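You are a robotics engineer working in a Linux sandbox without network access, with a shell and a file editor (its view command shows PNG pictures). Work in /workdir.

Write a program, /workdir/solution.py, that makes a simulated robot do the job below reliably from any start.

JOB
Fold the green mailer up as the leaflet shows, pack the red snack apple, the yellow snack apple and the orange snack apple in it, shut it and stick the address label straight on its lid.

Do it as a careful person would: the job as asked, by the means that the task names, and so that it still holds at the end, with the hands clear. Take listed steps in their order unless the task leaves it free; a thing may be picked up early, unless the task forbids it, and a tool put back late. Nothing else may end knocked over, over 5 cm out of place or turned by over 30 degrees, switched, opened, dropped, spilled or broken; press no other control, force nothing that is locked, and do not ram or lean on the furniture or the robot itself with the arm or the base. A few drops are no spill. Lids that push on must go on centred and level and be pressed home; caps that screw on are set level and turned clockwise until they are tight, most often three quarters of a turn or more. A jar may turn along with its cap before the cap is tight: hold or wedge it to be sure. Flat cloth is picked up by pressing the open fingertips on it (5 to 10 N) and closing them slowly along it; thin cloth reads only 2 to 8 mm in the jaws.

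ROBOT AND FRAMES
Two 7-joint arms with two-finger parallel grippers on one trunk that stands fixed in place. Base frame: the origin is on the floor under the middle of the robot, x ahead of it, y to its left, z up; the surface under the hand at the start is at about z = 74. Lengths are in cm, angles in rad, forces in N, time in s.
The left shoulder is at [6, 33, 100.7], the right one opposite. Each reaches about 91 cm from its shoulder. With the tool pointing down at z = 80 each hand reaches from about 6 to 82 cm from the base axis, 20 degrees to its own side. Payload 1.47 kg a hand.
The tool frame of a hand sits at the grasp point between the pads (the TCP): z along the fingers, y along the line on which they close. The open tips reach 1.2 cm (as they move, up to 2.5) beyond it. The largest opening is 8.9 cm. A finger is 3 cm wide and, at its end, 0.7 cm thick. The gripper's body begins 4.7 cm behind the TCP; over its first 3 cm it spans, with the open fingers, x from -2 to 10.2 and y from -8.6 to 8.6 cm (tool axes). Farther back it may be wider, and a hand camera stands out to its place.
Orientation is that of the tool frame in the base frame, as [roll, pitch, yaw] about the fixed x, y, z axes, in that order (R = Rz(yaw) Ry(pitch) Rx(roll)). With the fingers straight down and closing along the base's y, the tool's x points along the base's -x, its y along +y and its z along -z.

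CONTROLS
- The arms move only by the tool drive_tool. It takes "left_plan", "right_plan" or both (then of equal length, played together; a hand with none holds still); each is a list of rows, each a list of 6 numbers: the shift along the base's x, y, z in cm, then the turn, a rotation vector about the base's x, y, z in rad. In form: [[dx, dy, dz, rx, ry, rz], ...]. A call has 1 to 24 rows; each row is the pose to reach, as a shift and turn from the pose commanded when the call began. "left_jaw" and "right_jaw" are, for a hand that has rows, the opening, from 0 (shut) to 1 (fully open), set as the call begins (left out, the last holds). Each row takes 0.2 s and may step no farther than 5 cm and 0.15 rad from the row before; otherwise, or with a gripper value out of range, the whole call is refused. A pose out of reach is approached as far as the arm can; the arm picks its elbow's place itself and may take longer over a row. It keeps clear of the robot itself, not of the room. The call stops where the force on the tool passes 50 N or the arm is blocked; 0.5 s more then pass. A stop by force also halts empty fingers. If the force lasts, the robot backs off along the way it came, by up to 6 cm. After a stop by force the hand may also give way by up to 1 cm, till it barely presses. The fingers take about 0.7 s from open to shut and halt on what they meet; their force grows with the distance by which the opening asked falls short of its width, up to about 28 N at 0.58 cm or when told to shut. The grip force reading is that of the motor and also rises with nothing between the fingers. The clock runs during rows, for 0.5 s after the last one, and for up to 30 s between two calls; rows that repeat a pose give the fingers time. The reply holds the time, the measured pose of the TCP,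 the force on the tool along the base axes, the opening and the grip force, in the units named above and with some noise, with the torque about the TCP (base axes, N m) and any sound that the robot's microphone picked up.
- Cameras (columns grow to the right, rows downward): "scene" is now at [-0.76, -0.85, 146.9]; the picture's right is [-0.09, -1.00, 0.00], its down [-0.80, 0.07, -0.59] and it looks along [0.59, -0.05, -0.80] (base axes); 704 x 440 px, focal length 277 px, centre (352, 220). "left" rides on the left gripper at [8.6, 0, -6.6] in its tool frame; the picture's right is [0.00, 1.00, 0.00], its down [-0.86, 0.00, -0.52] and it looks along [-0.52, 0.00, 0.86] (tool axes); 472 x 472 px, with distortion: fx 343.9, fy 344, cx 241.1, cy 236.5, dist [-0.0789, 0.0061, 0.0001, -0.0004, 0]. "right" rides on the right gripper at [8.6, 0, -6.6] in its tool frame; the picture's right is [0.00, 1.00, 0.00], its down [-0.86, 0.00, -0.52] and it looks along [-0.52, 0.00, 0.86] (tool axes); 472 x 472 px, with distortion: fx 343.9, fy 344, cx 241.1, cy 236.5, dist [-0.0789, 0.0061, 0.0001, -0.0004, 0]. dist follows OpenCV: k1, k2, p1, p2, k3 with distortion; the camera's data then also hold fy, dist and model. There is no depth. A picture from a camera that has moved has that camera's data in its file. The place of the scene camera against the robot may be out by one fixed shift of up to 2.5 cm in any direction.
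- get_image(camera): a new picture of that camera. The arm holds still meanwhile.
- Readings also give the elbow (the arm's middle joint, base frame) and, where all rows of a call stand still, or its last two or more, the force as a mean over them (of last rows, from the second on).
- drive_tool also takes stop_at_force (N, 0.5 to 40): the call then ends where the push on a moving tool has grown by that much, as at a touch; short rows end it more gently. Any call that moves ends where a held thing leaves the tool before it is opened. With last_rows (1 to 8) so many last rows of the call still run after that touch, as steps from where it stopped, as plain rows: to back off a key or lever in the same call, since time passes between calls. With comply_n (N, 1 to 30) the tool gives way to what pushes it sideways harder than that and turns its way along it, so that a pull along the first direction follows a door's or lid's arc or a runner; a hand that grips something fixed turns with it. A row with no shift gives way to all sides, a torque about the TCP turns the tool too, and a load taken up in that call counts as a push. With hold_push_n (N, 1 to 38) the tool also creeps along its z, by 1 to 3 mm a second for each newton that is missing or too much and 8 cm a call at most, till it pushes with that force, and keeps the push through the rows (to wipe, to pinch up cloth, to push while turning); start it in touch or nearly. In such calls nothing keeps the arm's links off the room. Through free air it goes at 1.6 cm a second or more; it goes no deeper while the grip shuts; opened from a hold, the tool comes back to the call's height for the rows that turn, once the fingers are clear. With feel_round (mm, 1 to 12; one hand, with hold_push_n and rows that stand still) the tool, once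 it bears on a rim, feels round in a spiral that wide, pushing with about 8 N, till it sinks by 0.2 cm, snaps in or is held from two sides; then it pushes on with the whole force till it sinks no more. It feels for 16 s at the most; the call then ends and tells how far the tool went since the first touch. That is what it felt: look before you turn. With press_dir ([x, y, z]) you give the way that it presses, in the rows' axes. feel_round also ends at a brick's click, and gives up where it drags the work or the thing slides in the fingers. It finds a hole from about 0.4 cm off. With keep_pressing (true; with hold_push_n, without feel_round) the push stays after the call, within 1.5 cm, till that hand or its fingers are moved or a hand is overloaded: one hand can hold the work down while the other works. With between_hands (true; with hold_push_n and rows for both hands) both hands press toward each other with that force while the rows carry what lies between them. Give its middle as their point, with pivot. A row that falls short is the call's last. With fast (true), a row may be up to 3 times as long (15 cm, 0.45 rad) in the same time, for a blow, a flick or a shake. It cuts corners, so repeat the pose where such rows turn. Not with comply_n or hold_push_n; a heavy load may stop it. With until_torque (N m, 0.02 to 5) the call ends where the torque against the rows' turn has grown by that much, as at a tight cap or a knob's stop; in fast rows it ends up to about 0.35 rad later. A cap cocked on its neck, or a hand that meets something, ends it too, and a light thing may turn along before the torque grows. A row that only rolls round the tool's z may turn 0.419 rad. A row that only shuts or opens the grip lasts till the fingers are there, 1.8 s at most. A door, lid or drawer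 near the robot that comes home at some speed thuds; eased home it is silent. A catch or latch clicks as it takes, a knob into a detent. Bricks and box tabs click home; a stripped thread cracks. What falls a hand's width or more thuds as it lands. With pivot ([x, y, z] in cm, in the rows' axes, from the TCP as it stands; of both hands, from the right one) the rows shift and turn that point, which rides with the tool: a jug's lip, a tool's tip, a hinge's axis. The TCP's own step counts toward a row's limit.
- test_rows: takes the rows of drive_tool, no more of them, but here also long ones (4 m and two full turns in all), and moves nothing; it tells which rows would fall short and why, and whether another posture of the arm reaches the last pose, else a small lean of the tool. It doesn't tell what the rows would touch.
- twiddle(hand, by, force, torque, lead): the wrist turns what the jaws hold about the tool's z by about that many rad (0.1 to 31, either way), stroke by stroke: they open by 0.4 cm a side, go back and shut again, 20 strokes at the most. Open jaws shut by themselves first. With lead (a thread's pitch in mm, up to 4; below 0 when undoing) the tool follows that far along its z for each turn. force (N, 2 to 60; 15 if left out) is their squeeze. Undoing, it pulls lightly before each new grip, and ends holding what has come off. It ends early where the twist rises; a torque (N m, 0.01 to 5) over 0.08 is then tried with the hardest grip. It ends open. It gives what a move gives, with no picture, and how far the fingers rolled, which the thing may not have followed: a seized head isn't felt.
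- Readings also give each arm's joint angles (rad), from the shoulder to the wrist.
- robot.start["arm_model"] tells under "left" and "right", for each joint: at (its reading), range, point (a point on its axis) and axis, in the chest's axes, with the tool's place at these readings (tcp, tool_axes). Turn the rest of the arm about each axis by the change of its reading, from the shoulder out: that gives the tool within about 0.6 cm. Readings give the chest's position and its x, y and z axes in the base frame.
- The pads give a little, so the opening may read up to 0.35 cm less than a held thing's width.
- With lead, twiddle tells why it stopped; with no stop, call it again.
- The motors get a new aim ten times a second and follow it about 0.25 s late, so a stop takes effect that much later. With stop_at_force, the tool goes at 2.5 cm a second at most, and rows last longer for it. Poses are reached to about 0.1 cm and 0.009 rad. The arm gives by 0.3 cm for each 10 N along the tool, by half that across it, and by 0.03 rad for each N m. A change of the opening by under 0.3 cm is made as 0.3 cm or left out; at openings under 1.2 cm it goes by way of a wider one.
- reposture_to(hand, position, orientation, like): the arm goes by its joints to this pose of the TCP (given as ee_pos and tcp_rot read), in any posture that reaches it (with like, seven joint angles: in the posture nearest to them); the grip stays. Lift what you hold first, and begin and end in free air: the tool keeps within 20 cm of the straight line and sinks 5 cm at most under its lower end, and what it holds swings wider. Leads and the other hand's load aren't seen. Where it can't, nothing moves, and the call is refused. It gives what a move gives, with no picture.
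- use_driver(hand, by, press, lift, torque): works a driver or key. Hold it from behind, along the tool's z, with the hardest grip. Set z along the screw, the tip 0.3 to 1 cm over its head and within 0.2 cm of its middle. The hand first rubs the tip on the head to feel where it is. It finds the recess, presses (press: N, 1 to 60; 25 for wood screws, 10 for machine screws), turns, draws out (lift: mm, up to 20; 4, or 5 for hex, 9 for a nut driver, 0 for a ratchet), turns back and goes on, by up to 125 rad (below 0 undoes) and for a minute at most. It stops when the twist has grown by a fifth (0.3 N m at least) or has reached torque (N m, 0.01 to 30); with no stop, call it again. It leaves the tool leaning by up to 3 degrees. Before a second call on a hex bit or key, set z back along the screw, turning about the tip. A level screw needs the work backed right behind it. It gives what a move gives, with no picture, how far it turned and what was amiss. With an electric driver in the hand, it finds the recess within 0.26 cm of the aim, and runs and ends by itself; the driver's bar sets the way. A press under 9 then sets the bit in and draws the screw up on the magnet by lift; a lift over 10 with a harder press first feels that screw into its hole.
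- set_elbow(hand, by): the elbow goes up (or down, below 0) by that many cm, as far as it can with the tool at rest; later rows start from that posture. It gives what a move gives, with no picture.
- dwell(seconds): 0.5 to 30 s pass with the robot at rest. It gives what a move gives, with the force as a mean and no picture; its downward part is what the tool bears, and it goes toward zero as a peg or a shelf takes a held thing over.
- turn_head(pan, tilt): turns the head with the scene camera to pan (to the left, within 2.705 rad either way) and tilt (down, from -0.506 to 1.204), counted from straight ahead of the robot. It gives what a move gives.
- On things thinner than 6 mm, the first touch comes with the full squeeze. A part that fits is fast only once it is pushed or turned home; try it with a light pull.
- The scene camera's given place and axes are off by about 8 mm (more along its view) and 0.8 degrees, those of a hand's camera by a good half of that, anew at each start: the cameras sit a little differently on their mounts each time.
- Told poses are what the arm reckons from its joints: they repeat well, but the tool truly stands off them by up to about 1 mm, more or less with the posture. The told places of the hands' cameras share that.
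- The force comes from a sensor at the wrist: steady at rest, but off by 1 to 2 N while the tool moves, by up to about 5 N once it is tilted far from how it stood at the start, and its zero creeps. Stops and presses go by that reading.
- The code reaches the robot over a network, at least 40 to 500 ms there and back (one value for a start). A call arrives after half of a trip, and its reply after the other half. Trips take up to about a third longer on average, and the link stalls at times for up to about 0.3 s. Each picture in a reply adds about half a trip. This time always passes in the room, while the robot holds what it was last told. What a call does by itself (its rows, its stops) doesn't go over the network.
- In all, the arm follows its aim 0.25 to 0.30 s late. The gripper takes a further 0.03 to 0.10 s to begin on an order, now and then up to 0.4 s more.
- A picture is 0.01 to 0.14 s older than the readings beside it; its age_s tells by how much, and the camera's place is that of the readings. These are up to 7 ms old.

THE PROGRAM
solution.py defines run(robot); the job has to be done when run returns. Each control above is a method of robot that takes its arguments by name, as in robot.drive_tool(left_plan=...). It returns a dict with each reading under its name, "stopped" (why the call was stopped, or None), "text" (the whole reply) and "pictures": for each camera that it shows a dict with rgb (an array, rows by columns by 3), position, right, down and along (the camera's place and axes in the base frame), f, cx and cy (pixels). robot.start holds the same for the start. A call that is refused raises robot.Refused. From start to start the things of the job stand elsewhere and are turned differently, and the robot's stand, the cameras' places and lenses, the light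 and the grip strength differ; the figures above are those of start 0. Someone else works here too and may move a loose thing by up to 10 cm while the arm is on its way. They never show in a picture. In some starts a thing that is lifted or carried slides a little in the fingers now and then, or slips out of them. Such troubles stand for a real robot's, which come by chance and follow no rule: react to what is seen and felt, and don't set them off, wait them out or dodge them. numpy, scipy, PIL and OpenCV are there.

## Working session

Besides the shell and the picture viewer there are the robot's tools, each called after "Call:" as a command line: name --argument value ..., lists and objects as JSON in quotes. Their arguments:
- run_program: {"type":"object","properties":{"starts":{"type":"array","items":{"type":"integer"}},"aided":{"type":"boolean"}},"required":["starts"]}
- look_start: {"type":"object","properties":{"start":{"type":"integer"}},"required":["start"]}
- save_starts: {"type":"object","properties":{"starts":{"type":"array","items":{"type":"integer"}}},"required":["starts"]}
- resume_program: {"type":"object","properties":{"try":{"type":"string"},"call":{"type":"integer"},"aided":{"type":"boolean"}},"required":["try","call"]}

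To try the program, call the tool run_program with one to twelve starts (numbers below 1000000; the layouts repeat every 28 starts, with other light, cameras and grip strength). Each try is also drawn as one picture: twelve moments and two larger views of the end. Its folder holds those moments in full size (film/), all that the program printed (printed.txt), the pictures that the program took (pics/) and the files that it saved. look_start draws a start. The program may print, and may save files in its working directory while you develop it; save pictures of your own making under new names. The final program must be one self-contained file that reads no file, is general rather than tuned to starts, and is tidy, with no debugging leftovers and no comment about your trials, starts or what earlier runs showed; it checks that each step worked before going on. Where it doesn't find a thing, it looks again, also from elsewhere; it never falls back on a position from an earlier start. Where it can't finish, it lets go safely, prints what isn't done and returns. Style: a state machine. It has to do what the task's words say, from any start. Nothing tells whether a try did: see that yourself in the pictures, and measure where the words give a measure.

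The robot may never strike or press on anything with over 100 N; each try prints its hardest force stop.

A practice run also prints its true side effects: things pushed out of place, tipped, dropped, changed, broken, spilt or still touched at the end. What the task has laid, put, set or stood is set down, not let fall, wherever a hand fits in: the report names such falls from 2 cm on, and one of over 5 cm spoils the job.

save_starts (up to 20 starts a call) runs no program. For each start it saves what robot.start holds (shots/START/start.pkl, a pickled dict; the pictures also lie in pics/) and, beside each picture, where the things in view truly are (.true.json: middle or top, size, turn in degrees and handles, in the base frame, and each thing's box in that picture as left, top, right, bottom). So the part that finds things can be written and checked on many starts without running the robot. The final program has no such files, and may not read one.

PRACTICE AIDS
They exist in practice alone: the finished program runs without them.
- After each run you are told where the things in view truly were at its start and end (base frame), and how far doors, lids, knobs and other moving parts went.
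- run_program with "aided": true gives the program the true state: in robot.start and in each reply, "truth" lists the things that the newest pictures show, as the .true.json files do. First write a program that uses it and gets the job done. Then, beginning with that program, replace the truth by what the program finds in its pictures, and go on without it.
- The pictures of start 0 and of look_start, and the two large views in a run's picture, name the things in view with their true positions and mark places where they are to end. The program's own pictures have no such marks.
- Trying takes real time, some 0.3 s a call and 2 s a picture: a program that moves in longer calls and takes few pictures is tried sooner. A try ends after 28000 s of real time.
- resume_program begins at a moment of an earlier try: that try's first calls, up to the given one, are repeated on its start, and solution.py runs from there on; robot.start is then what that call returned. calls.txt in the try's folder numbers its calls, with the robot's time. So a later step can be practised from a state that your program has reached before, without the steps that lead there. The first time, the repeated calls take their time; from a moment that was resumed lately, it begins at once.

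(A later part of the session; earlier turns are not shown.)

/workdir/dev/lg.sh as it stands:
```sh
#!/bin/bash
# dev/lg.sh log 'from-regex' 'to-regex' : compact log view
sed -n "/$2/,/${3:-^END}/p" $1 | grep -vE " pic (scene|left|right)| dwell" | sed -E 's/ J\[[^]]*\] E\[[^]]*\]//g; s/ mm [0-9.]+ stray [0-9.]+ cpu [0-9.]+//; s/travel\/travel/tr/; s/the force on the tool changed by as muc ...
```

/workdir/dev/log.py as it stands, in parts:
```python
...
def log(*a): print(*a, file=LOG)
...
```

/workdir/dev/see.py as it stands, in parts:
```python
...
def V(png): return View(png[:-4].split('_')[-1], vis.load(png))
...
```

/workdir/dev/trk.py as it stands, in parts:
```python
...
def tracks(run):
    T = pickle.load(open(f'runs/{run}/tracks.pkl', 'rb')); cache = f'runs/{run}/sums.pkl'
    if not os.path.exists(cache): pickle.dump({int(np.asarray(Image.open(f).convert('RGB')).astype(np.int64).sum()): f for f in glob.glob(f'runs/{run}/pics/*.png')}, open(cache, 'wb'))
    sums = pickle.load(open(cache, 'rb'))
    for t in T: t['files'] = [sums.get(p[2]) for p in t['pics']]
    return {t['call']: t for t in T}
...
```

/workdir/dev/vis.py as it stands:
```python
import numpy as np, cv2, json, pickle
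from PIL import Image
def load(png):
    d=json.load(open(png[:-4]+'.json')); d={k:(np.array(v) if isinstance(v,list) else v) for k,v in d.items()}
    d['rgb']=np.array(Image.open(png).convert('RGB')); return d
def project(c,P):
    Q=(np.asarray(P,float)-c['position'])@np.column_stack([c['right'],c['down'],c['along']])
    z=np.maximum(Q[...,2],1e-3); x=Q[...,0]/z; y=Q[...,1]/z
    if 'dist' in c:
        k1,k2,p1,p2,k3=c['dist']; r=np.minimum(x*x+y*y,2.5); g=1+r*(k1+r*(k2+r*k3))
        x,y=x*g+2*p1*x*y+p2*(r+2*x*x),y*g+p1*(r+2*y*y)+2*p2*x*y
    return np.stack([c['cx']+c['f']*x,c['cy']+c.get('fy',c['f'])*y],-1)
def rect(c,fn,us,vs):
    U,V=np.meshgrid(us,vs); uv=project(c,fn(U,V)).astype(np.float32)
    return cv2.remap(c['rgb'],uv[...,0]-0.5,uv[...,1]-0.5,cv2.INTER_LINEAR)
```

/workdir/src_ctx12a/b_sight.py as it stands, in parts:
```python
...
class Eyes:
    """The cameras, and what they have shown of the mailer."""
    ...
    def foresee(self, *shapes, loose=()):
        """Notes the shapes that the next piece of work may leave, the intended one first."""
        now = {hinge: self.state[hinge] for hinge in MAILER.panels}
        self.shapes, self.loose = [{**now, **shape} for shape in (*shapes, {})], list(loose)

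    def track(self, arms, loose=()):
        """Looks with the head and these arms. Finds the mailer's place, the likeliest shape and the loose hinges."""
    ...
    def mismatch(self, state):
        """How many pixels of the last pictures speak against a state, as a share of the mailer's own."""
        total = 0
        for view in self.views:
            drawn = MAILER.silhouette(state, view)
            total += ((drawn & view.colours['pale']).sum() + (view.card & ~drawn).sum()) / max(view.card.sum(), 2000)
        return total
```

```bash
cd /workdir; cat dev/ov.py; cat dev/see.py | head -60; cat dev/trk.py; cat dev/snap.py; cat dev/log.py
```

```text
# ov.py [-c] run:call ... overlays of the belief (-c: with colour classes)
exec(open('/workdir/dev/trk.py').read())
ims = []; C = '-c' in sys.argv; H = '-h' in sys.argv
for a in sys.argv[1:]:
    if a[0] == '-': continue
    run, calls = a.split(':'); T = tracks(run)
    for c in calls.split(','):
        t = T[int(c)]
        for f in t['files'][H:]:
            im = overlay(f, MAILER, t['after']); k = classes(V(f))
            if 'scene' in f: im, k = [cv2.resize(x[70:340, 215:485], (472, 472), interpolation=cv2.INTER_CUBIC) for x in (im, k)]
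            cv2.putText(im, f'{run[-2:]}:{c} {f[-13:-4]}', (4, 16), 0, .5, (255, 0, 0), 1); ims += [im] + [k] * C
show(ims, 4, 0.8)
import sys, json, time, glob; sys.path.insert(0, 'dev')
import vis
from PIL import Image
exec(open('src/a_core.py').read() + open('src/b_sight.py').read())
np.set_printoptions(precision=2, suppress=True, linewidth=170)
CAMS = ('scene', 'left', 'right')
M0 = {(c, i): 0.0 for c in CAMS for i in range(6)}
def V(png): return View(png[:-4].split('_')[-1], vis.load(png))
def things(s):
    T = {}
    for k in CAMS:
        for t in json.load(open(f'shots/{s}/pics/000_{k}.true.json'))['things']:
            if t['name'] == 'snack apple': T.setdefault('A', set()).add(tuple(t['centre']))
            elif 'centre' in t: T[t['name']] = (*t['centre'][:2], t.get('yaw'))
    return T
def classes(v):
    im = np.zeros((*v.shape, 3), np.uint8)
    for k, c in (('card', (0, 200, 0)), ('pale', (255, 255, 255)), ('dark', (0, 0, 200)), ('fruit', (255, 0, 0))): im[v.colours[k]] = c
    return im
def overlay(png, sheet, state, bg='pale', k=1):
    v = V(png); im = cv2.resize(vis.load(png)['rgb'], None, fx=k, fy=k, interpolation=cv2.INTER_CUBIC)
    for (R, sh), c in zip(sheet.frames(state), sheet.corners):
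        cv2.polylines(im, [((v.project(c @ R.T + sh, state) + .5) * k * 8 - 4).round().astype(np.int32)], True, (255, 255, 0), 1, cv2.LINE_AA, 3)
    for p in sheet.edges(state, v, bg, 3)[2]: cv2.circle(im, tuple(((p + .5) * k).astype(int).tolist()), 1, (255, 0, 255), -1)
    return im
def show(ims, cols, size=None):
    h = max(i.shape[0] for i in ims); w = max(i.shape[1] for i in ims)
    ims = [np.pad(i, ((0, h - i.shape[0]), (0, w - i.shape[1]), (0, 0))) for i in ims]; ims += [ims[0] * 0] * (-len(ims) % cols)
    im = np.vstack([np.hstack(ims[i:i + cols]) for i in range(0, len(ims), cols)])
    if size: im = cv2.resize(im, None, fx=size, fy=size, interpolation=cv2.INTER_AREA)
    Image.fromarray(im).save('dev/m.png')
exec(open('/workdir/dev/see.py').read())
import pickle, os
def tracks(run):
    T = pickle.load(open(f'runs/{run}/tracks.pkl', 'rb')); cache = f'runs/{run}/sums.pkl'
    if not os.path.exists(cache): pickle.dump({int(np.asarray(Image.open(f).convert('RGB')).astype(np.int64).sum()): f for f in glob.glob(f'runs/{run}/pics/*.png')}, open(cache, 'wb'))
    sums = pickle.load(open(cache, 'rb'))
    for t in T: t['files'] = [sums.get(p[2]) for p in t['pics']]
    return {t['call']: t for t in T}
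def KEY(k): return k if isinstance(k, str) else ('R' if k[1] > 0 else 'L') + k[0].replace(' ear', 'E')
import pickle, zlib, base64, sys, glob
def snap(run, state): 
    return pickle.loads(zlib.decompress(base64.b64decode(open(sorted(glob.glob(f'/workdir/runs/{run}/snap_*_{state}.txt'))[0]).read())))
def scene(run, state):
    S = snap(run, state); r = Room.__new__(Room); vars(r).update(S['room']); r.feeder = Frame(*S['feeder']); sh = Room.POINTS.shape[:2]
    m = np.unpackbits(S['leaflet'])[:sh[0] * sh[1]].reshape(sh); r.to_leaflet = Room.CELL * (cv2.distanceTransform(1 - m, cv2.DIST_L2, 5) - cv2.distanceTransform(m, cv2.DIST_L2, 5)) + Room.BLUR
    class R: pass
    rb = R(); rb.start = pickle.load(open('/workdir/shots/7/start.pkl', 'rb'))
    return S, Bot(rb, None), r
exec(''.join(open(f'/workdir/src/{n}.py').read() for n in ('a_core', 'b_sight', 'c_moves', 'd_plan')))
np.set_printoptions(precision=1, suppress=True, linewidth=170)


# ---- dev logger (not part of the final program)
import pickle, traceback, time, base64, zlib
np.set_printoptions(precision=2, suppress=True, linewidth=200)
SHORT = lambda n: n[13:].replace('right ', 'R').replace('left ', 'L').replace(' wall', '').replace('wall ', '').replace(' ear', 'E').replace('lid wing', 'wing').replace(' flap', '')
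def KEY(k): return k if isinstance(k, str) else ('R' if k[1] > 0 else 'L') + k[0].replace(' ear', 'E')
LOG = open('log.txt', 'w', buffering=1)
def log(*a): print(*a, file=LOG)
SNAP = None
class Dev:
    def __init__(s, robot):
        s.r = robot; s.start = dict(robot.start); s.Refused = robot.Refused; s.n = 0; s.job = None; s.truth = {}; s.t = 0; s.pics = []
        if SNAP: s.start['arm_model'] = SNAP['model']; s.n = SNAP['call']
    def __getattr__(s, name):
        f = getattr(s.r, name)
        def call(**kw):
            names = [x.name for x in traceback.extract_stack() if x.name not in ('<module>', 'run', 'play', 'move', '<lambda>', 'call', 'wrapped', 'together', 'traced', '<listcomp>', '_run_code', '_run_module_as_main', 'run_path', '_run_module_code', 'g', 'ask')]
            where = '/'.join(names[-3:])
            try: rep = f(**kw)
            except s.Refused as e: log('  REFUSED', where, str(e)[:200]); raise
            s.n += 1; s.t = rep.get('time', s.t)
            for t in rep.get('truth', []) if rep.get('pictures') else []:
                if 'now' in t: s.truth[SHORT(t['name'])] = t['now']
                if t['name'] == 'green mailer': s.truth['M'] = (*t['centre'], t['yaw'], t['tilt'])
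                if t['name'] == 'snack apple': s.truth.setdefault('A', set()).add(tuple(t['centre']))
                if t['name'] == 'address label': s.truth['L'] = (*t['centre'], t['yaw'], t['tilt'])
            if name == 'get_image':
                p = rep['pictures'][kw['camera']]; s.pics.append((s.n, kw['camera'], int(np.asarray(p['rgb']).astype(np.int64).sum())))
                heard = rep['text'].partition('heard:')[2].split('\n')[0]
                log(f'  {s.n} {s.t:.0f}s ' + (f'HEARD {heard}' if heard else f'pic {kw["camera"]} {where}')); return rep
            F = s.job.eyes.box if s.job and 'x' in s.job.eyes.state else Frame(0, 0, 0); out = []
            for h in ('left', 'right'):
                if h + '_plan' in kw or kw.get('hand') == h or np.linalg.norm(rep[h + '_wrist_force']) > 4:
                    P = Pose(rep[h + '_ee_pos'], Rotation.from_euler('xyz', rep[h + '_tcp_rot']).as_matrix()); g = rep[h + '_finger_gap']
                    out.append(f"{h[0].upper() if h + '_plan' in kw else h[0]} {F.local(P.back(-tip_reach(g)).p)} F{np.round(np.array(rep[h + '_wrist_force']) @ F.R).astype(int)} g{g}" + f" J{np.round(rep[h + '_joint angles'], 1)} E{np.round(rep[h + '_elbow']).astype(int)}")
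            heard = rep['text'].partition('heard:')[2].split('\n')[0]
            log(f'  {s.n} {s.t:.0f}s {where if name == "drive_tool" else name}', *out, *(['STOP', rep['stopped'][:90]] if rep.get('stopped') else []), *(['HEARD', heard] if heard else []))
            return rep
        return call
def instrument(job, dev):
    tracks = []
    def traced(name):
        f = getattr(job.eyes, name)
        def g(*a, **kw):
            before = dict(job.eyes.state); t0 = time.process_time()
            if name != 'calibrate': dev.truth = {}
            try: return f(*a, **kw)
            finally:
                st, T = job.eyes.state, dev.truth; M = T.get('M')
                hinges = ' '.join(f"{KEY(k)}={st[k]:.0f}" + (f"/{T[KEY(k)]:.0f}" if KEY(k) in T else '') for k in MAILER.panels if abs(st[k]) > 1.5 or abs(T.get(KEY(k), 0)) > 1.5)
                err = f"err {frame_of(st).local(M[:3]).round(2)} {signed(M[3] - st['yaw']):.1f} tilt {M[4]}" if M else ''
                mm = f'mm {job.eyes.mismatch(st):.3f} stray {job.eyes.stray(st):.3f}' if job.eyes.views else ''
                log(f"SEE {dev.n} ({st['x']:.2f},{st['y']:.2f},{st['yaw']:.1f}) {err} {mm} cpu {time.process_time() - t0:.1f} | {hinges}", *([sorted(T['A'])] if 'A' in T and job.packed else []))
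                tracks.append(dict(call=dev.n, before=before, after=dict(st), truth=dict(T), args=list(a[1:]), pics=dev.pics[-len(job.eyes.views):] if name != 'calibrate' else list(dev.pics)))
                pickle.dump(tracks, open('tracks.pkl', 'wb'))
        setattr(job.eyes, name, g)
    traced('track'); traced('calibrate')
    fit0 = LABEL.fit
    def label_fit(state, spreads, views, *a):
        out, n = fit0(state, spreads, views, *a)
        if len(views) > 1:
            log('LABEL', dev.n, n, {k: round(float(out[k]), 2) for k in spreads}, 'truth', dev.truth.get('L'), dev.truth.get('M'))
            labels.append(dict(call=dev.n, before={**state, 'root': vars(state.get('root', ORIGIN))}, after={k: out[k] for k in spreads}, spreads=spreads, args=a, pics=dev.pics[-len(views):])); pickle.dump(labels, open('labels.pkl', 'wb'))
        return out, n
    labels = []; LABEL.fit = label_fit
    def wrap(name, f):
        def wrapped():
            log(f'== {name} call {dev.n} t={dev.t:.0f} apples {[a.round(1).tolist() for a in job.apples]}')
            if job.plan:
                fr = lambda b: (b.x, b.y, b.yaw)
                snap = dict(state=name, call=dev.n, model=dev.start['arm_model'], eyes=dict(job.eyes.state), 
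                            room={**{k: v for k, v in vars(job.room).items() if k not in ('feeder', 'to_leaflet')}}, leaflet=np.packbits(job.room.to_leaflet < Room.BLUR), feeder=fr(job.room.feeder),
                            holder=job.holder and job.holder.name, hold_at=job.hold_at and (fr(job.hold_at[0]), *job.hold_at[1:]), apples=job.apples, packed=job.packed, labelled=job.labelled, pinch=job.pinch and tuple(job.pinch),
                            aims={a.name: (a.aim.p, a.aim.R) for a in job.bot.arms})
                open(f'snap_{dev.n:03d}_{name.replace(" ", "_")}.txt', 'w').write(base64.b64encode(zlib.compress(pickle.dumps(snap, 4))).decode())
            if name in STOP_AT: return 'done'
            if name in JOLTS:
                log('JOLT', name); JOLTS.pop(name)(job); log('JOLTED')
            try: nxt = f()
            except (Trouble, dev.Refused) as e: log('TROUBLE', name, e); raise
            if name == 'survey': log('PLAN edge', job.room.line, 'right', job.room.right, 'feeder', vars(job.room.feeder)['origin'], job.room.feeder.yaw, dev.truth.get('L'), sorted(dev.truth.get('A', [])), {k: (job.plan.hands[k].name[0], round(b.x), b.y, b.yaw) for k, b in job.plan.stations.items()})
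            return nxt
        return wrapped
    job.states = {k: wrap(k, f) for k, f in job.states.items()}
STOP_AT = ()
JOLTS = {}
SETUP = None
DEV_TRIES = None
def run(robot):
    dev = Dev(robot); job = dev.job = Job(dev); instrument(job, dev)
    if DEV_TRIES: job.TRIES = DEV_TRIES
    if SETUP: SETUP(job, dev)
    if SNAP:
        S = SNAP; job.eyes.state = {**job.eyes.state, **S['eyes']}
        r = job.room = Room.__new__(Room); vars(r).update(S['room']); r.feeder = Frame(*S['feeder']); sh = Room.POINTS.shape[:2]
        m = np.unpackbits(S['leaflet'])[:sh[0] * sh[1]].reshape(sh); r.to_leaflet = Room.CELL * (cv2.distanceTransform(1 - m, cv2.DIST_L2, 5) - cv2.distanceTransform(m, cv2.DIST_L2, 5)) + Room.BLUR
        job.plan = Plan(job.bot, r); job.holder = S['holder'] and getattr(job, S['holder']); job.hold_at = S['hold_at'] and (Frame(*S['hold_at'][0]), *S['hold_at'][1:])
        job.apples, job.packed, job.pinch = S['apples'], S['packed'], S['pinch'] and Pinch(*S['pinch'])
        job.labelled = S.get('labelled', False)
        for a in job.bot.arms: a.aim = Pose(*S['aims'][a.name]); a.jaw = a.gap if a.gap > 1.2 else 0
    try: job.run(*([SNAP['state']] if SNAP else []))
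    except Exception: log(traceback.format_exc()); raise
    finally:
        for c in ('scene',): job.eyes.view(c)
        log('END', dev.n, dev.t)
```

```bash
cd /workdir; W=200 dev/lg.sh runs/060_start58/log.txt '== tuck' 'Not done' | head -90
```

```text
== tuck call 461 t=948 apples []
 462 950s lookout/tr L [-17.96 -3.05 16.97] F[0 0 0] g0.0
SEE 464 (48.54,-7.71,-104.9) err [0.03 -0.13 0.1 ] -0.1 tilt 0 | front=89 back=91/90 lid=3/0 tuck=0/19 Router=90/90 Rtop=85/89 Rinner=95/90 RfrontE=92 RbackE=95 Rwing=172/172 Louter=90/90 Ltop=85/89 L
 465 955s fold_tuck/tr L [-6.4 9.46 28.45] F[1 1 0] g0.0
 466 956s tuck/fold_tuck L [-3.38 7.91 23.33] F[1 1 0] g0.0
 467 959s tuck/fold_tuck L [-3.12 0.22 17.51] F[0 1 4] g0.0
 468 962s tuck/fold_tuck L [-14.91 4.35 26.64] F[1 0 0] g0.0
 469 965s lookout/tr L [-18.03 -3.02 17.04] F[0 0 0] g0.0
SEE 471 (48.55,-7.71,-104.9) err [0.01 -0.05 0.1 ] -0.1 tilt 0 | front=89 back=91/90 lid=3/-0 tuck=36/56 Router=90/90 Rtop=85/89 Rinner=95/90 RfrontE=92 RbackE=95 Rwing=172/172 Louter=90/90 Ltop=85/89
TROUBLE tuck the tuck panel stands at 36 degrees
 472 968s back_off/grip L [-17.91 -3.08 16.99] F[0 0 0] g3.0
 473 970s back_off L [-17.97 -3.09 31. ] F[0 0 0] g3.0
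 474 971s let_go/leave_lid/grip R [6.38 5.61 15.03] F[-1 -2 1] g4.0
 475 973s back_off/let_go/leave_lid R [19.13 6.55 20.34] F[-2 -2 1] g4.0
 476 976s stand_aside/tr L [-41.12 -22.98 38.51] F[0 0 0] g3.0
 477 980s stand_aside/tr R [32.32 -3.35 38.61] F[-1 -1 1] g4.0
SEE 478 (48.71,-7.69,-104.5) err [0.04 -0.1 0.1 ] -0.5 tilt 0 | front=89 back=91 lid=3/-1 tuck=36/56 Router=90/90 Rtop=85/89 Rinner=95/90 RfrontE=92 RbackE=95 Rwing=103/104 Louter=90 Ltop=85 Linner=95
 479 983s lookout/tr L [-17.91 -3.04 16.93] F[0 0 0] g0.0
SEE 481 (48.67,-7.69,-104.3) err [0.03 -0.07 0.1 ] -0.7 tilt 0 | front=89/90 back=91/90 lid=3/-1 tuck=36/56 Router=90 Rtop=85/89 Rinner=95/90 RfrontE=92 RbackE=95 Rwing=103/104 Louter=90/90 Ltop=85/89
 482 988s stand_aside/tr L [-41.33 -22.7 38.56] F[0 1 0] g0.0
== tuck call 482 t=988 apples []
 483 991s lookout/tr R [17.93 -2.92 17. ] F[-2 -1 0] g0.0
SEE 485 (48.65,-7.77,-104.9) err [-0.05 -0.06 0.1 ] -0.1 tilt 0 | front=89/90 back=91/90 lid=3/-1 tuck=36/56 Router=90/90 Rtop=85/89 Rinner=95/90 RfrontE=92 RbackE=95 Rwing=103/104 Louter=90 Ltop=85/8
 486 996s grip_wing/tr R [14.99 4.24 17. ] F[-2 -2 0] g5.4
 487 998s tuck/hold_wing/grip_wing R [6.18 4.17 15.01] F[-1 -2 1] g5.4
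 488 999s tuck/hold_wing/grip_wing R [6.2 4.31 14.98] F[-1 -2 1] g4.24
 489 1001s tuck/hold_wing/grip_wing R [6.18 4.88 14.97] F[-1 -2 1] g3.04
 490 1002s tuck/hold_wing/grip_wing R [6.17 5.45 14.99] F[-1 -2 0] g1.64
 491 1003s tuck/hold_wing/grip_wing R [6.25 5.77 15.01] F[-1 -2 0] g0.72
 492 1007s lookout/tr L [-18.06 -3.09 17.11] F[0 0 0] g0.0
SEE 495 (48.66,-7.70,-104.8) err [0.04 -0.16 0.1 ] -0.2 tilt 0 | front=89 back=91/90 lid=3/-1 tuck=36/56 Router=90/90 Rtop=85/89 Rinner=95/90 RfrontE=92 RbackE=95 Rwing=172/172 Louter=90/90 Ltop=85/89
 496 1013s fold_tuck/tr L [-6.34 9.56 28.44] F[1 1 0] g0.0
 497 1014s tuck/fold_tuck L [-3.4 8.02 23.32] F[1 0 0] g0.0
 498 1017s tuck/fold_tuck L [-3.09 0.24 17.47] F[1 1 4] g0.0
 499 1021s tuck/fold_tuck L [-14.7 4.49 26.54] F[1 1 0] g0.0
 500 1024s lookout/tr L [-17.83 -2.96 16.92] F[0 0 0] g0.0
SEE 503 (48.78,-7.65,-105.2) err [-0.03 -0.09 0.1 ] 0.2 tilt 0 | front=89 back=91/90 lid=3/-1 tuck=35/59 Router=90/90 Rtop=85/89 Rinner=95/90 RfrontE=92 RbackE=95 Rwing=172/172 Louter=90/90 Ltop=85/89
TROUBLE tuck the tuck panel stands at 35 degrees
 504 1028s back_off/grip L [-17.72 -3.23 16.9 ] F[0 0 0] g3.0
 505 1031s back_off L [-17.86 -3.15 30.81] F[0 0 0] g3.0
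 506 1032s let_go/leave_lid/grip R [6.44 5.71 15.02] F[-1 -2 0] g4.04
 507 1034s back_off/let_go/leave_lid R [19.21 5.76 20.36] F[-1 -2 0] g4.04
 508 1037s stand_aside/tr L [-41.06 -23.26 38.45] F[0 1 0] g3.0
 509 1041s stand_aside/tr R [32.39 -3.38 38.66] F[0 -2 1] g4.04
SEE 510 (49.13,-7.55,-103.9) err [-0.02 -0.14 0.1 ] -0.1 tilt 0 | front=89 back=91 lid=3/-1 tuck=35/59 Router=90/90 Rtop=85/89 Rinner=95/90 RfrontE=92 RbackE=95 Rwing=103/104 Louter=90 Ltop=85 Linner=
 511 1046s lookout/tr L [-18.15 -2.96 16.99] F[0 0 0] g0.0
SEE 514 (49.09,-7.54,-103.5) err [-0.02 -0.09 0.1 ] -0.5 tilt 0 | front=89/90 back=91/90 lid=3/-1 tuck=35/59 Router=90 Rtop=85/89 Rinner=95/90 RfrontE=92 RbackE=95 Rwing=103/104 Louter=90/90 Ltop=85/8
 515 1052s stand_aside/tr L [-41.33 -22.26 38.52] F[0 0 0] g0.0
== tuck call 516 t=1053 apples []
 517 1057s lookout/tr R [18. -2.98 16.99] F[-1 -2 0] g0.0
SEE 519 (49.08,-7.61,-104.1) err [-0.09 -0.1 0.1 ] 0.1 tilt 0 | front=89/90 back=91/90 lid=3/-1 tuck=35/59 Router=90/90 Rtop=85/89 Rinner=95/90 RfrontE=92 RbackE=95 Rwing=103/104 Louter=90 Ltop=85/89 
 520 1061s grip_wing/tr R [15. 4.19 16.99] F[-1 -2 0] g5.4
 521 1064s tuck/hold_wing/grip_wing R [6.21 4.1 15.08] F[-1 -2 1] g5.4
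 522 1065s tuck/hold_wing/grip_wing R [6.25 4.27 15.06] F[-1 -2 0] g4.2
 523 1066s tuck/hold_wing/grip_wing R [6.2 4.87 15.04] F[-1 -3 1] g3.0
 524 1068s tuck/hold_wing/grip_wing R [6.22 5.45 15.04] F[-1 -2 1] g1.85
 525 1069s tuck/hold_wing/grip_wing R [6.19 5.78 15.07] F[0 -3 0] g0.72
 526 1073s lookout/tr L [-18.12 -3.06 17.05] F[0 0 0] g0.0
SEE 528 (49.16,-7.44,-104.1) err [-0.03 -0.06 0.1 ] 0.1 tilt 0 | front=89 back=91/90 lid=3/-0 tuck=35/59 Router=90/90 Rtop=85/89 Rinner=95/90 RfrontE=92 RbackE=95 Rwing=172/172 Louter=90/90 Ltop=85/89
 529 1078s fold_tuck/tr L [-6.49 9.44 28.57] F[1 0 1] g0.0
 531 1082s tuck/fold_tuck L [-3.3 8.1 23.52] F[1 1 0] g0.0
 532 1084s tuck/fold_tuck L [-3.02 0.3 17.55] F[0 1 3] g0.0
 533 1087s tuck/fold_tuck L [-14.74 4.48 26.69] F[1 0 0] g0.0
 534 1091s lookout/tr L [-17.91 -2.91 17.12] F[0 0 0] g0.0
SEE 537 (49.27,-7.44,-104.8) err [-0.02 -0.07 0.1 ] -0.2 tilt 0 | front=89 back=91/90 lid=3/-0 tuck=35/61 Router=90/90 Rtop=85/89 Rinner=95/90 RfrontE=92 RbackE=95 Rwing=172/172 Louter=90/90 Ltop=85/8
TROUBLE tuck the tuck panel stands at 35 degrees
 538 1095s back_off/grip L [-17.82 -3.21 17.07] F[0 0 0] g3.0
 539 1096s back_off L [-17.83 -3.28 31.03] F[0 1 -1] g3.0
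 540 1098s let_go/leave_lid/grip R [6.43 5.74 15.09] F[-1 -2 1] g4.0
 541 1100s back_off/let_go/leave_lid R [19.22 5.81 20.27] F[-1 -2 0] g4.0
 542 1103s stand_aside/tr L [-40.8 -23.44 38.53] F[0 0 -1] g3.0
 543 1107s stand_aside/tr R [32.72 -4.03 38.55] F[-1 -2 0] g4.0
SEE 544 (49.44,-7.41,-104.3) err [0.03 -0.14 0.1 ] 0.3 tilt 0 | front=89 back=91 lid=3/-1 tuck=35/61 Router=90/90 Rtop=85/89 Rinner=95/90 RfrontE=92 RbackE=95 Rwing=103/104 Louter=90 Ltop=85 Linner=95
 545 1110s lookout/tr L [-17.95 -3.01 16.93] F[0 0 0] g0.0
SEE 547 (49.39,-7.39,-104.0) err [0.03 -0.08 0.1 ] 0.0 tilt 0 | front=89/90 back=91/90 lid=3/-1 tuck=35/61 Router=90 Rtop=85/89 Rinner=95/90 RfrontE=92 RbackE=95 Rwing=103/104 Louter=90/90 Ltop=85/89 
 548 1115s stand_aside/tr L [-40.98 -22.97 38.43] F[0 0 0] g0.0
== tuck call 549 t=1116 apples []
 550 1120s lookout/tr R [18. -3. 16.97] F[-1 -2 0] g0.0
SEE 552 (49.39,-7.42,-104.7) err [0. -0.09 0.1 ] 0.7 tilt 0 | front=89/90 back=91/90 lid=3/-1 tuck=35/61 Router=90/90 Rtop=85/89 Rinner=95/90 RfrontE=92 RbackE=95 Rwing=103/104 Louter=90 Ltop=85/89 Li
 553 1124s grip_wing/tr R [14.99 4.24 17.01] F[-1 -2 0] g5.36
 554 1126s tuck/hold_wing/grip_wing R [6.14 4.18 15.04] F[-1 -2 0] g5.36
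 555 1128s tuck/hold_wing/grip_wing R [6.19 4.29 15.03] F[-1 -2 1] g4.16
 556 1129s tuck/hold_wing/grip_wing R [6.19 4.83 15.01] F[-1 -2 0] g3.0
 557 1131s tuck/hold_wing/grip_wing R [6.2 5.5 15.03] F[-2 -3 0] g1.79
 558 1132s tuck/hold_wing/grip_wing R [6.2 5.77 15.04] F[-1 -3 0] g0.72
 559 1136s lookout/tr L [-18.14 -3.11 17.16] F[0 0 0] g0.0
SEE 562 (49.42,-7.35,-104.5) err [-0.02 -0.13 0.1 ] -0.5 tilt 0 | front=89 back=91/90 lid=3/-0 tuck=35/61 Router=90/90 Rtop=85/89 Rinner=95/90 RfrontE=92 RbackE=95 Rwing=172/172 Louter=90/90 Ltop=85/8
 563 1142s fold_tuck/tr L [-6.37 9.51 28.33] F[1 1 0] g0.0
 564 1144s tuck/fold_tuck L [-3.28 8.06 23.28] F[1 1 0] g0.0
 565 1147s tuck/fold_tuck L [-3.01 0.26 17.39] F[1 1 4] g0.0
```

```bash
cd /workdir; python3 dev/ov.py -c 060_start58:471,481
```

```text
(no output)
```

View /workdir/dev/m.png

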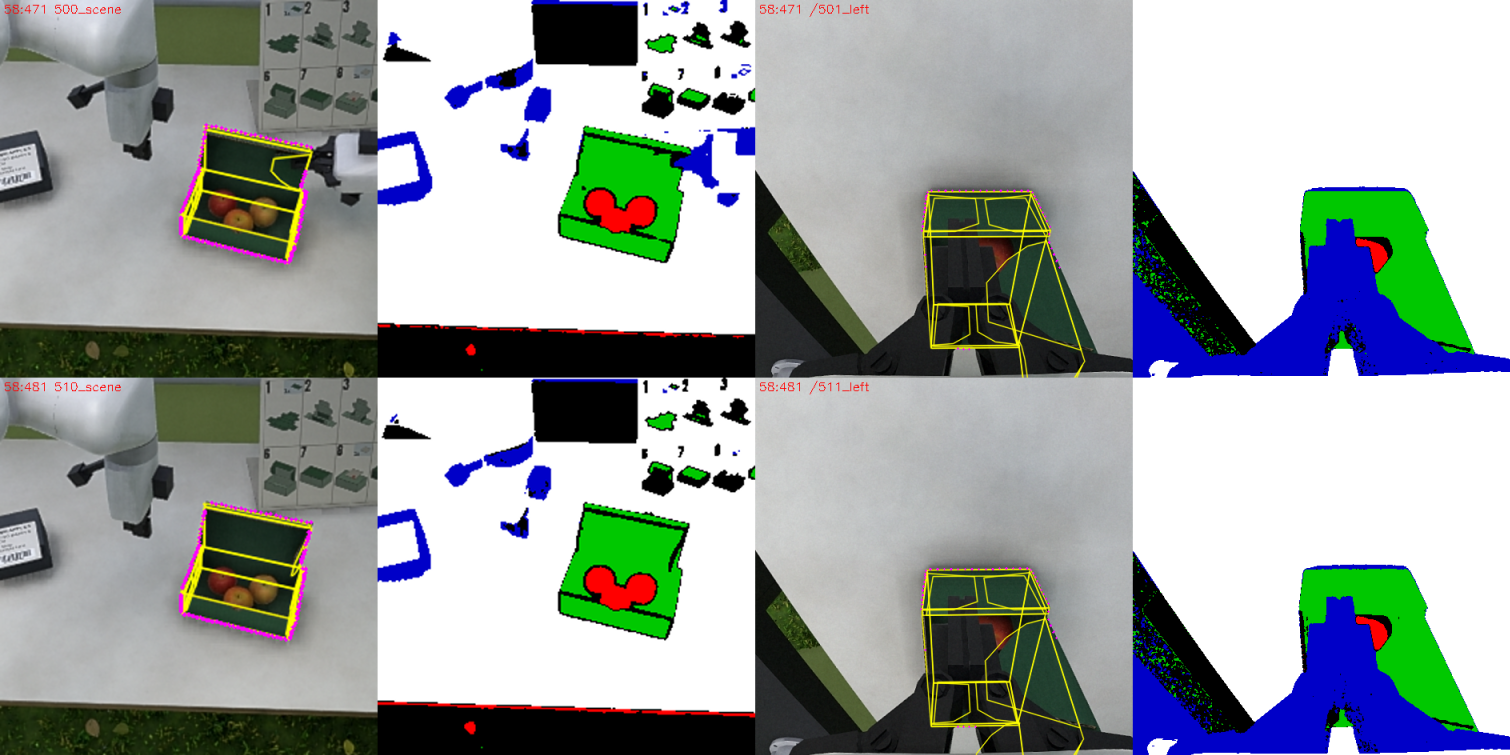

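```bash
cd /workdir
cat > dev/chk.py <<'EOF'
# last estimate/truth of the checked hinges at the end of each state
import re, sys, glob, collections
want = {'back wall': ['back'], 'front wall': ['front'], 'right ears': ['RfrontE', 'RbackE'], 'left ears': ['LfrontE', 'LbackE'], 'left flap': ['Ltop', 'Linner', 'front'], 'right flap': ['Rtop', 'Rinner', 'front'],
        'left latch': ['Louter'], 'right latch': ['Router'], 'right wing': ['Rwing'], 'left wing': ['Lwing', 'back', 'lid'], 'tuck': ['tuck', 'back', 'lid'], 'crease': ['lid', 'Rwing'], 'shut': ['lid']}
out = collections.defaultdict(list)
for run in sys.argv[1:]:
    for part in open(run + '/log.txt').read().split('\n== ')[1:]:
        st = part.split(' call')[0]
        sees = [l for l in part.split('TROUBLE')[0].split('\n') if l.startswith('SEE')]
        if st in want and sees:
            for k in want[st]:
                m = re.search(rf' {k}=(\S+)', sees[-1]); out[st, k].append((m[1] if m else '0') + ('!' if 'TROUBLE' in part else ''))
for k, v in out.items(): print(k, ' '.join(v))
EOF
python3 dev/chk.py runs/051_* runs/053_* runs/060_* 2>&1 | cut -c1-330
```

```text
('back wall', 'back') 60/54 54/54 56/55 54/54 55/54 54/54 54/53 54/54 55/54 54/53 55/54 55/54 54/53 55/54 56/55 54/54 55/54 56/55 55/53 54/54 0! 55/53 56/53 55/54 54/53 54/53 55/54 54/54 55/54 55/54 54/53 56/55 55/54 54/54 54/54 54/53
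('front wall', 'front') 94 97/95 92 89 92 91 51/51! 92 53/51! 89 91 89 92 95 94 51/51! 94 93 93 93 93 90 92 92 90 94 93 95 90 90 90 93 95 97 90 91 93 94
('right ears', 'RfrontE') 92/92 92/92 92/91 92/91 92/92 92/91 92/90 92/91 92/90 92/90 92/90 92/92 92/90 92/91 92/92 -41 -41! -41! -41! 92/90 92/93 92/90 -41 -41! -41! -41! 92/90 92/89 92/92 92/90 92/91 92/93 92/91 92/92 92/92 92/92 92/90 92/91 92/91 92/90
('right ears', 'RbackE') 95/94 95/94 95/94 95/94 95/94 95/94 95/93 95/94 95/93 95/94 95/94 95/94 95/93 95/94 95/95 0/-6 0! 0! 0! 95/94 95/96 95/94 0 0! 0! 0! 95/93 95/94 95/95 95/94 95/94 95/94 95/95 95/94 95/95 95/95 95/93 95/93 95/94 95/92
('left ears', 'LfrontE') 92/91 92/91 92/92 92/90 92/92 92/90 92/89 92/91 92/90 92/89 92/90 92/92 92/90 92/90 92/93 92/91 92/92 92/90 92/90 92/88 92/94 92/90 92/91 92/92 92/92 92/91 92/92 92/93 92/90 92/91 92/94 92/89
('left ears', 'LbackE') 95/94 95/93 95/95 95/94 95/95 95/93 95/94 95/94 95/94 95/93 95/94 95/94 95/93 95/93 95/96 95/94 95/95 95/94 95/95 95/93 95/94 95/93 95/94 95/96 95/94 95/94 95/94 95/95 95/94 95/94 95/94 95/92
('left flap', 'Ltop') 52/47 52/50 52/47 52/49 52/49 52/49 52/49 52/49 52/50 52/48 52/49 52/50 52/49 52/49 52/50 52/47 52/49 52/49 52/49 52/49 52/49 52/48 52/49 0! 52/49 52/50 52/49 52/50 52/50 52/50 52/49 52/47 52/49
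('left flap', 'Linner') 6/9 2/5 1/8 0/6 1/6 1/6 -2/3 1/5 3/5 1/6 3/5 1/2 -2/3 -2/3 3/6 -2/5 0/6 0 -4/1 -3/2 -3/2 -2/4 0/5 0! 1/5 3/5 2/6 0/5 -0/3 3/6 1/4 1/8 -3/1
('left flap', 'front') 88 87 87 86 86 86 87 86 87 89 89 90 87 87 87 89 88 86 87 87 88 88 87 88! 87 89 86 87 90 88 89 86 88
('left latch', 'Louter') 90/90 90/90 90/90 90/90 90/90 90/90 90/90 90/90 90/90 90/90 90/90 90/90 90/90 90/90 90/90 90/90 90/90 90/90 90/90 90/90 90/90 90/90 90/90 90/90 90/90 90/90 90/90 90/90 90/90 90/90 90/90 90/90
('right flap', 'Rtop') 52/50 52/50 52/50 52/50 52/51 52/50 52/50 52/50 52/50 52/50 52/50 52/50 52/50 52/50 52/50 52/49 52/51 52/50 52/50 52/50 52/50 52/50 52/50 52/51 52/50 52/50 52/50 52/50 52/50 52/50 52/50 52/50
('right flap', 'Rinner') 4/8 1/4 -1/2 1/5 3/4 0/4 -3/3 2/3 1/4 1/5 0/4 3/6 0/4 -1/4 3/2 4/4 -1/3 1/4 2/4 -1/2 1/5 -1/3 -2/2 2/4 -0/6 1/5 0/3 -1/4 1/4 -0/5 -2/3 1/3
('right flap', 'front') 91 91 90 92 90 90 90 92 90 90 89 91 91 89 90 91 91 90 89 89 90 90 90 89 89 90 91 92 92 89 90 89
('right latch', 'Router') 90/90 90 90 90 90 90 90 90 90 90 90 90 90/90 90 90 90 90/90 90 90 90 90 90/90 90 90 90 90 90/90 90 90 90 90 90
('right wing', 'Rwing') 95/93 95/94 95/94 95/94 95/94 95/93 95/93 95/94 95/93 95/93 95/93 95/94 95/94 95/93 95/96 95/93 95/95 95/94 95/93 95/93 95/94 95/93 95/93 95/95 95/94 95/94 95/95 95/95 95/93 95/93 95/94 95/93
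('left wing', 'Lwing') 95/93 95/93 95/94 95/93 95/94 95/93 95/92 95/93 95/93 95/93 95/93 95/94 95/92 95/93 95/95 95/92 95/95 95/93 95/92 95/92 95/93 95/92 95/93 95/94 95/93 95/94 95/94 95/94 95/93 95/92 95/93 95/92
('left wing', 'back') 88/90 88/90 88/90 88/90 88/90 88/90 87/90 88/90 88/90 89/90 88/90 88/90 88/90 88/90 88/90 88/90 88/90 88/90 88/90 88/90 88/90 88/90 88/90 91/90 88/90 88/90 87/90 88/90 87/90 88/90 87/90 87/90
('left wing', 'lid') 3/0 3/0 3/0 3/0 3/0 3/0 3/0 3/0 3/0 3/0 3/0 3/0 3/0 3/0 3/0 3/-0 3/0 3/0 3/0 3/0 3/0 3/0 3/0 3/0 3/0 3/0 3/0 3/0 3/0 3/0 3/0 3/0
('tuck', 'tuck') 56/57 46/57 53/57 58/56 55/57 56/55 48/56 50/57 53/57 57/58 54/57 55/57 54/56 55/57 53/57 56/56 57/59 55/56 54/57 55/57 56/58 57/57 57/56 36/56! 35/59! 35/61! 36/62! 36/63! 36/64! 57/58 54/58 54/57 56/56 53/56 57/57 55/56 56/56
('tuck', 'back') 88/90 88/90 88/90 88/90 88/90 88/90 87/90 88/90 88/90 89/90 88/90 88/90 88/90 88/90 88/90 88/90 88/90 88/90 88/90 88/90 88/90 88/90 88/90 91/90! 91/90! 91/90! 91/90! 91/90! 91/90! 88/90 88/90 87/90 88/90 87/90 88/90 87/90 87/90
('tuck', 'lid') 3/-0 3/-0 3/-0 3/-0 3/-0 3/-0 3/-0 3/-0 3/-0 3/-0 3/-0 3/-0 3/-0 3/-0 3/-1 3/-0 3/-0 3/-0 3/-1 3/-0 3/-1 3/-1 3/-0 3/-0! 3/-1! 3/-0! 3/-0! 3/-1! 3/-0! 3/-0 3/-1 3/-1 3/-0 3/-0 3/-1 3/-1 3/-1
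('crease', 'lid') 31/26 31/26 30/27 31/27 30/27 31/26 31/26 30/26 30/27 30/26 30/26 31/27 32/26 30/27 30/26 30/27 31/26 30/26 31/26 30/27 30/26 32/27 31/26 30/26 31/27 31/26 32/27 31/26 30/26 30/26 31/26
('crease', 'Rwing') 103/104 103/104 103/104 103/104 103/104 103/104 103/104 103/104 103/104 103/104 103/104 103/104 103/104 103/104 103/104 103/104 103/104 103/104 103/104 103/104 103/104 103/104 103/104 103/104 103/104 103/104 103/104 103/104 103/104 103/104 103/104
('shut', 'lid') 92/91 91/91 92/91 91/91 92/91 91/91 93/91 93/91 94/91 92/91 93/91 93/91 91/91 91/91 93/91 91/91 91/91 30/26! 94/91 31/26! 29/26! 29/26! 29/26! 92/91 93/91 92/91 93/91 93/91 92/91 92/91 92/91 93/91 92/91 90/91 93/91
```

```bash
cd /workdir; cat > dev/tk.py <<'EOF'
exec(open('/workdir/dev/trk.py').read())
import re
for run in sorted(glob.glob('runs/060_*') + glob.glob('runs/051_*')):
    run = run[5:]
    parts = [p for p in open(f'runs/{run}/log.txt').read().split('\n== ') if p.startswith('tuck')]
    if not parts: continue
    calls = [int(l.split()[1]) for l in parts[0].split('TROUBLE')[0].split('\n') if l.startswith('SEE')]
    T = tracks(run); line = run
    for c in calls[-2:]:
        t = T[c]
        if None in t['files']: continue
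        e = Eyes(None); views = iter([V(f) for f in t['files']] * 9); e.view = lambda cam: next(views)
        class A: name = 'left'
        e.state = {**t['before'], 'back': 90, 'lid': 0}; e.foresee({'tuck': 57}, {'tuck': 30}, loose=['tuck']); e.track([A])
        line += f" | true {t['truth'].get('tuck')} loose {e.state['tuck']:.0f} mm " + ' '.join(f"{e.mismatch({**e.state, 'tuck': a}):.3f}" for a in (0, 15, 30, 45, 57, 70))
    print(line)
EOF
python3 dev/tk.py
```

```text
051_start32 | true 0.0 loose 5 mm 0.101 0.099 0.175 0.256 0.255 0.257 | true 56.9 loose 57 mm 0.460 0.366 0.246 0.114 0.113 0.113
051_start33 | true 0.2 loose 4 mm 0.073 0.078 0.158 0.246 0.247 0.247 | true 56.8 loose 55 mm 0.424 0.329 0.215 0.084 0.084 0.082
051_start39 | true 0.1 loose 1 mm 0.057 0.086 0.161 0.243 0.245 0.247 | true 57.0 loose 52 mm 0.397 0.304 0.191 0.064 0.059 0.057
051_start41 | true 0.2 loose 3 mm 0.166 0.180 0.252 0.327 0.333 0.333 | true 56.3 loose 50 mm 0.481 0.404 0.309 0.203 0.195 0.194
051_start44 | true 0.1 loose 2 mm 0.052 0.070 0.150 0.223 0.224 0.226 | true 57.2 loose 56 mm 0.356 0.269 0.166 0.055 0.054 0.054
051_start45 | true 0.1 loose 3 mm 0.147 0.159 0.232 0.309 0.311 0.312 | true 55.4 loose 55 mm 0.486 0.398 0.291 0.172 0.169 0.167
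051_start46 | true 0.1 loose 3 mm 0.048 0.058 0.133 0.216 0.221 0.221 | true 56.4 loose 51 mm 0.379 0.297 0.175 0.070 0.049 0.049
051_start48 | true 0.2 loose 3 mm 0.069 0.086 0.168 0.251 0.261 0.263 | true 56.9 loose 51 mm 0.398 0.310 0.199 0.073 0.062 0.062
051_start49 | true 0.1 loose -1 mm 0.044 0.087 0.169 0.252 0.264 0.265 | true 56.9 loose 47 mm 0.386 0.315 0.211 0.077 0.060 0.059
051_start50 | true 0.2 loose 5 mm 0.073 0.070 0.153 0.238 0.246 0.246 | true 57.5 loose 57 mm 0.419 0.325 0.209 0.081 0.074 0.074
051_start53 | true 0.1 loose 1 mm 0.053 0.083 0.162 0.247 0.249 0.251 | true 57.0 loose 54 mm 0.422 0.326 0.208 0.075 0.070 0.070
051_start54 | true 0.1 loose 3 mm 0.100 0.118 0.191 0.269 0.272 0.272 | true 57.0 loose 54 mm 0.400 0.321 0.222 0.115 0.110 0.109
060_start102 | true 0.1 loose 4 mm 0.153 0.163 0.232 0.305 0.305 0.307 | true 56.7 loose 57 mm 0.465 0.391 0.300 0.203 0.202 0.203
060_start57 | true 0.2 loose 5 mm 0.114 0.113 0.186 0.262 0.263 0.264 | true 56.2 loose 57 mm 0.411 0.330 0.234 0.124 0.125 0.123
060_start58 | true 19.4 loose 22 mm 0.234 0.178 0.169 0.255 0.260 0.261 | true 56.4 loose 54 mm 0.464 0.398 0.295 0.180 0.170 0.170
060_start62 | true 0.1 loose 3 mm 0.055 0.057 0.134 0.209 0.208 0.208 | true 57.7 loose 58 mm 0.356 0.272 0.166 0.060 0.060 0.059
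060_start63 | true 0.1 loose 4 mm 0.057 0.068 0.147 0.231 0.235 0.236 | true 57.7 loose 56 mm 0.381 0.291 0.180 0.055 0.051 0.050
060_start64 | true 0.0 loose 1 mm 0.044 0.073 0.149 0.226 0.227 0.226 | true 57.0 loose 53 mm 0.341 0.260 0.156 0.051 0.050 0.049
060_start70 | true 0.1 loose 3 mm 0.213 0.227 0.294 0.362 0.365 0.365 | true 56.5 loose 55 mm 0.510 0.438 0.349 0.251 0.249 0.249
060_start71 | true 0.1 loose 3 mm 0.039 0.054 0.128 0.206 0.208 0.209 | true 56.3 loose 51 mm 0.333 0.251 0.150 0.037 0.036 0.036
060_start75 | true 0.1 loose 3 mm 0.058 0.071 0.149 0.231 0.231 0.233 | true 57.4 loose 57 mm 0.428 0.329 0.204 0.071 0.070 0.069
060_start79 | true 0.2 loose 1 mm 0.241 0.276 0.351 0.429 0.432 0.433 | true 56.3 loose 52 mm 0.563 0.478 0.371 0.252 0.247 0.247
060_start80 | true 0.1 loose 2 mm 0.045 0.078 0.159 0.244 0.248 0.249 | true 55.8 loose 55 mm 0.372 0.315 0.202 0.068 0.063 0.061
```

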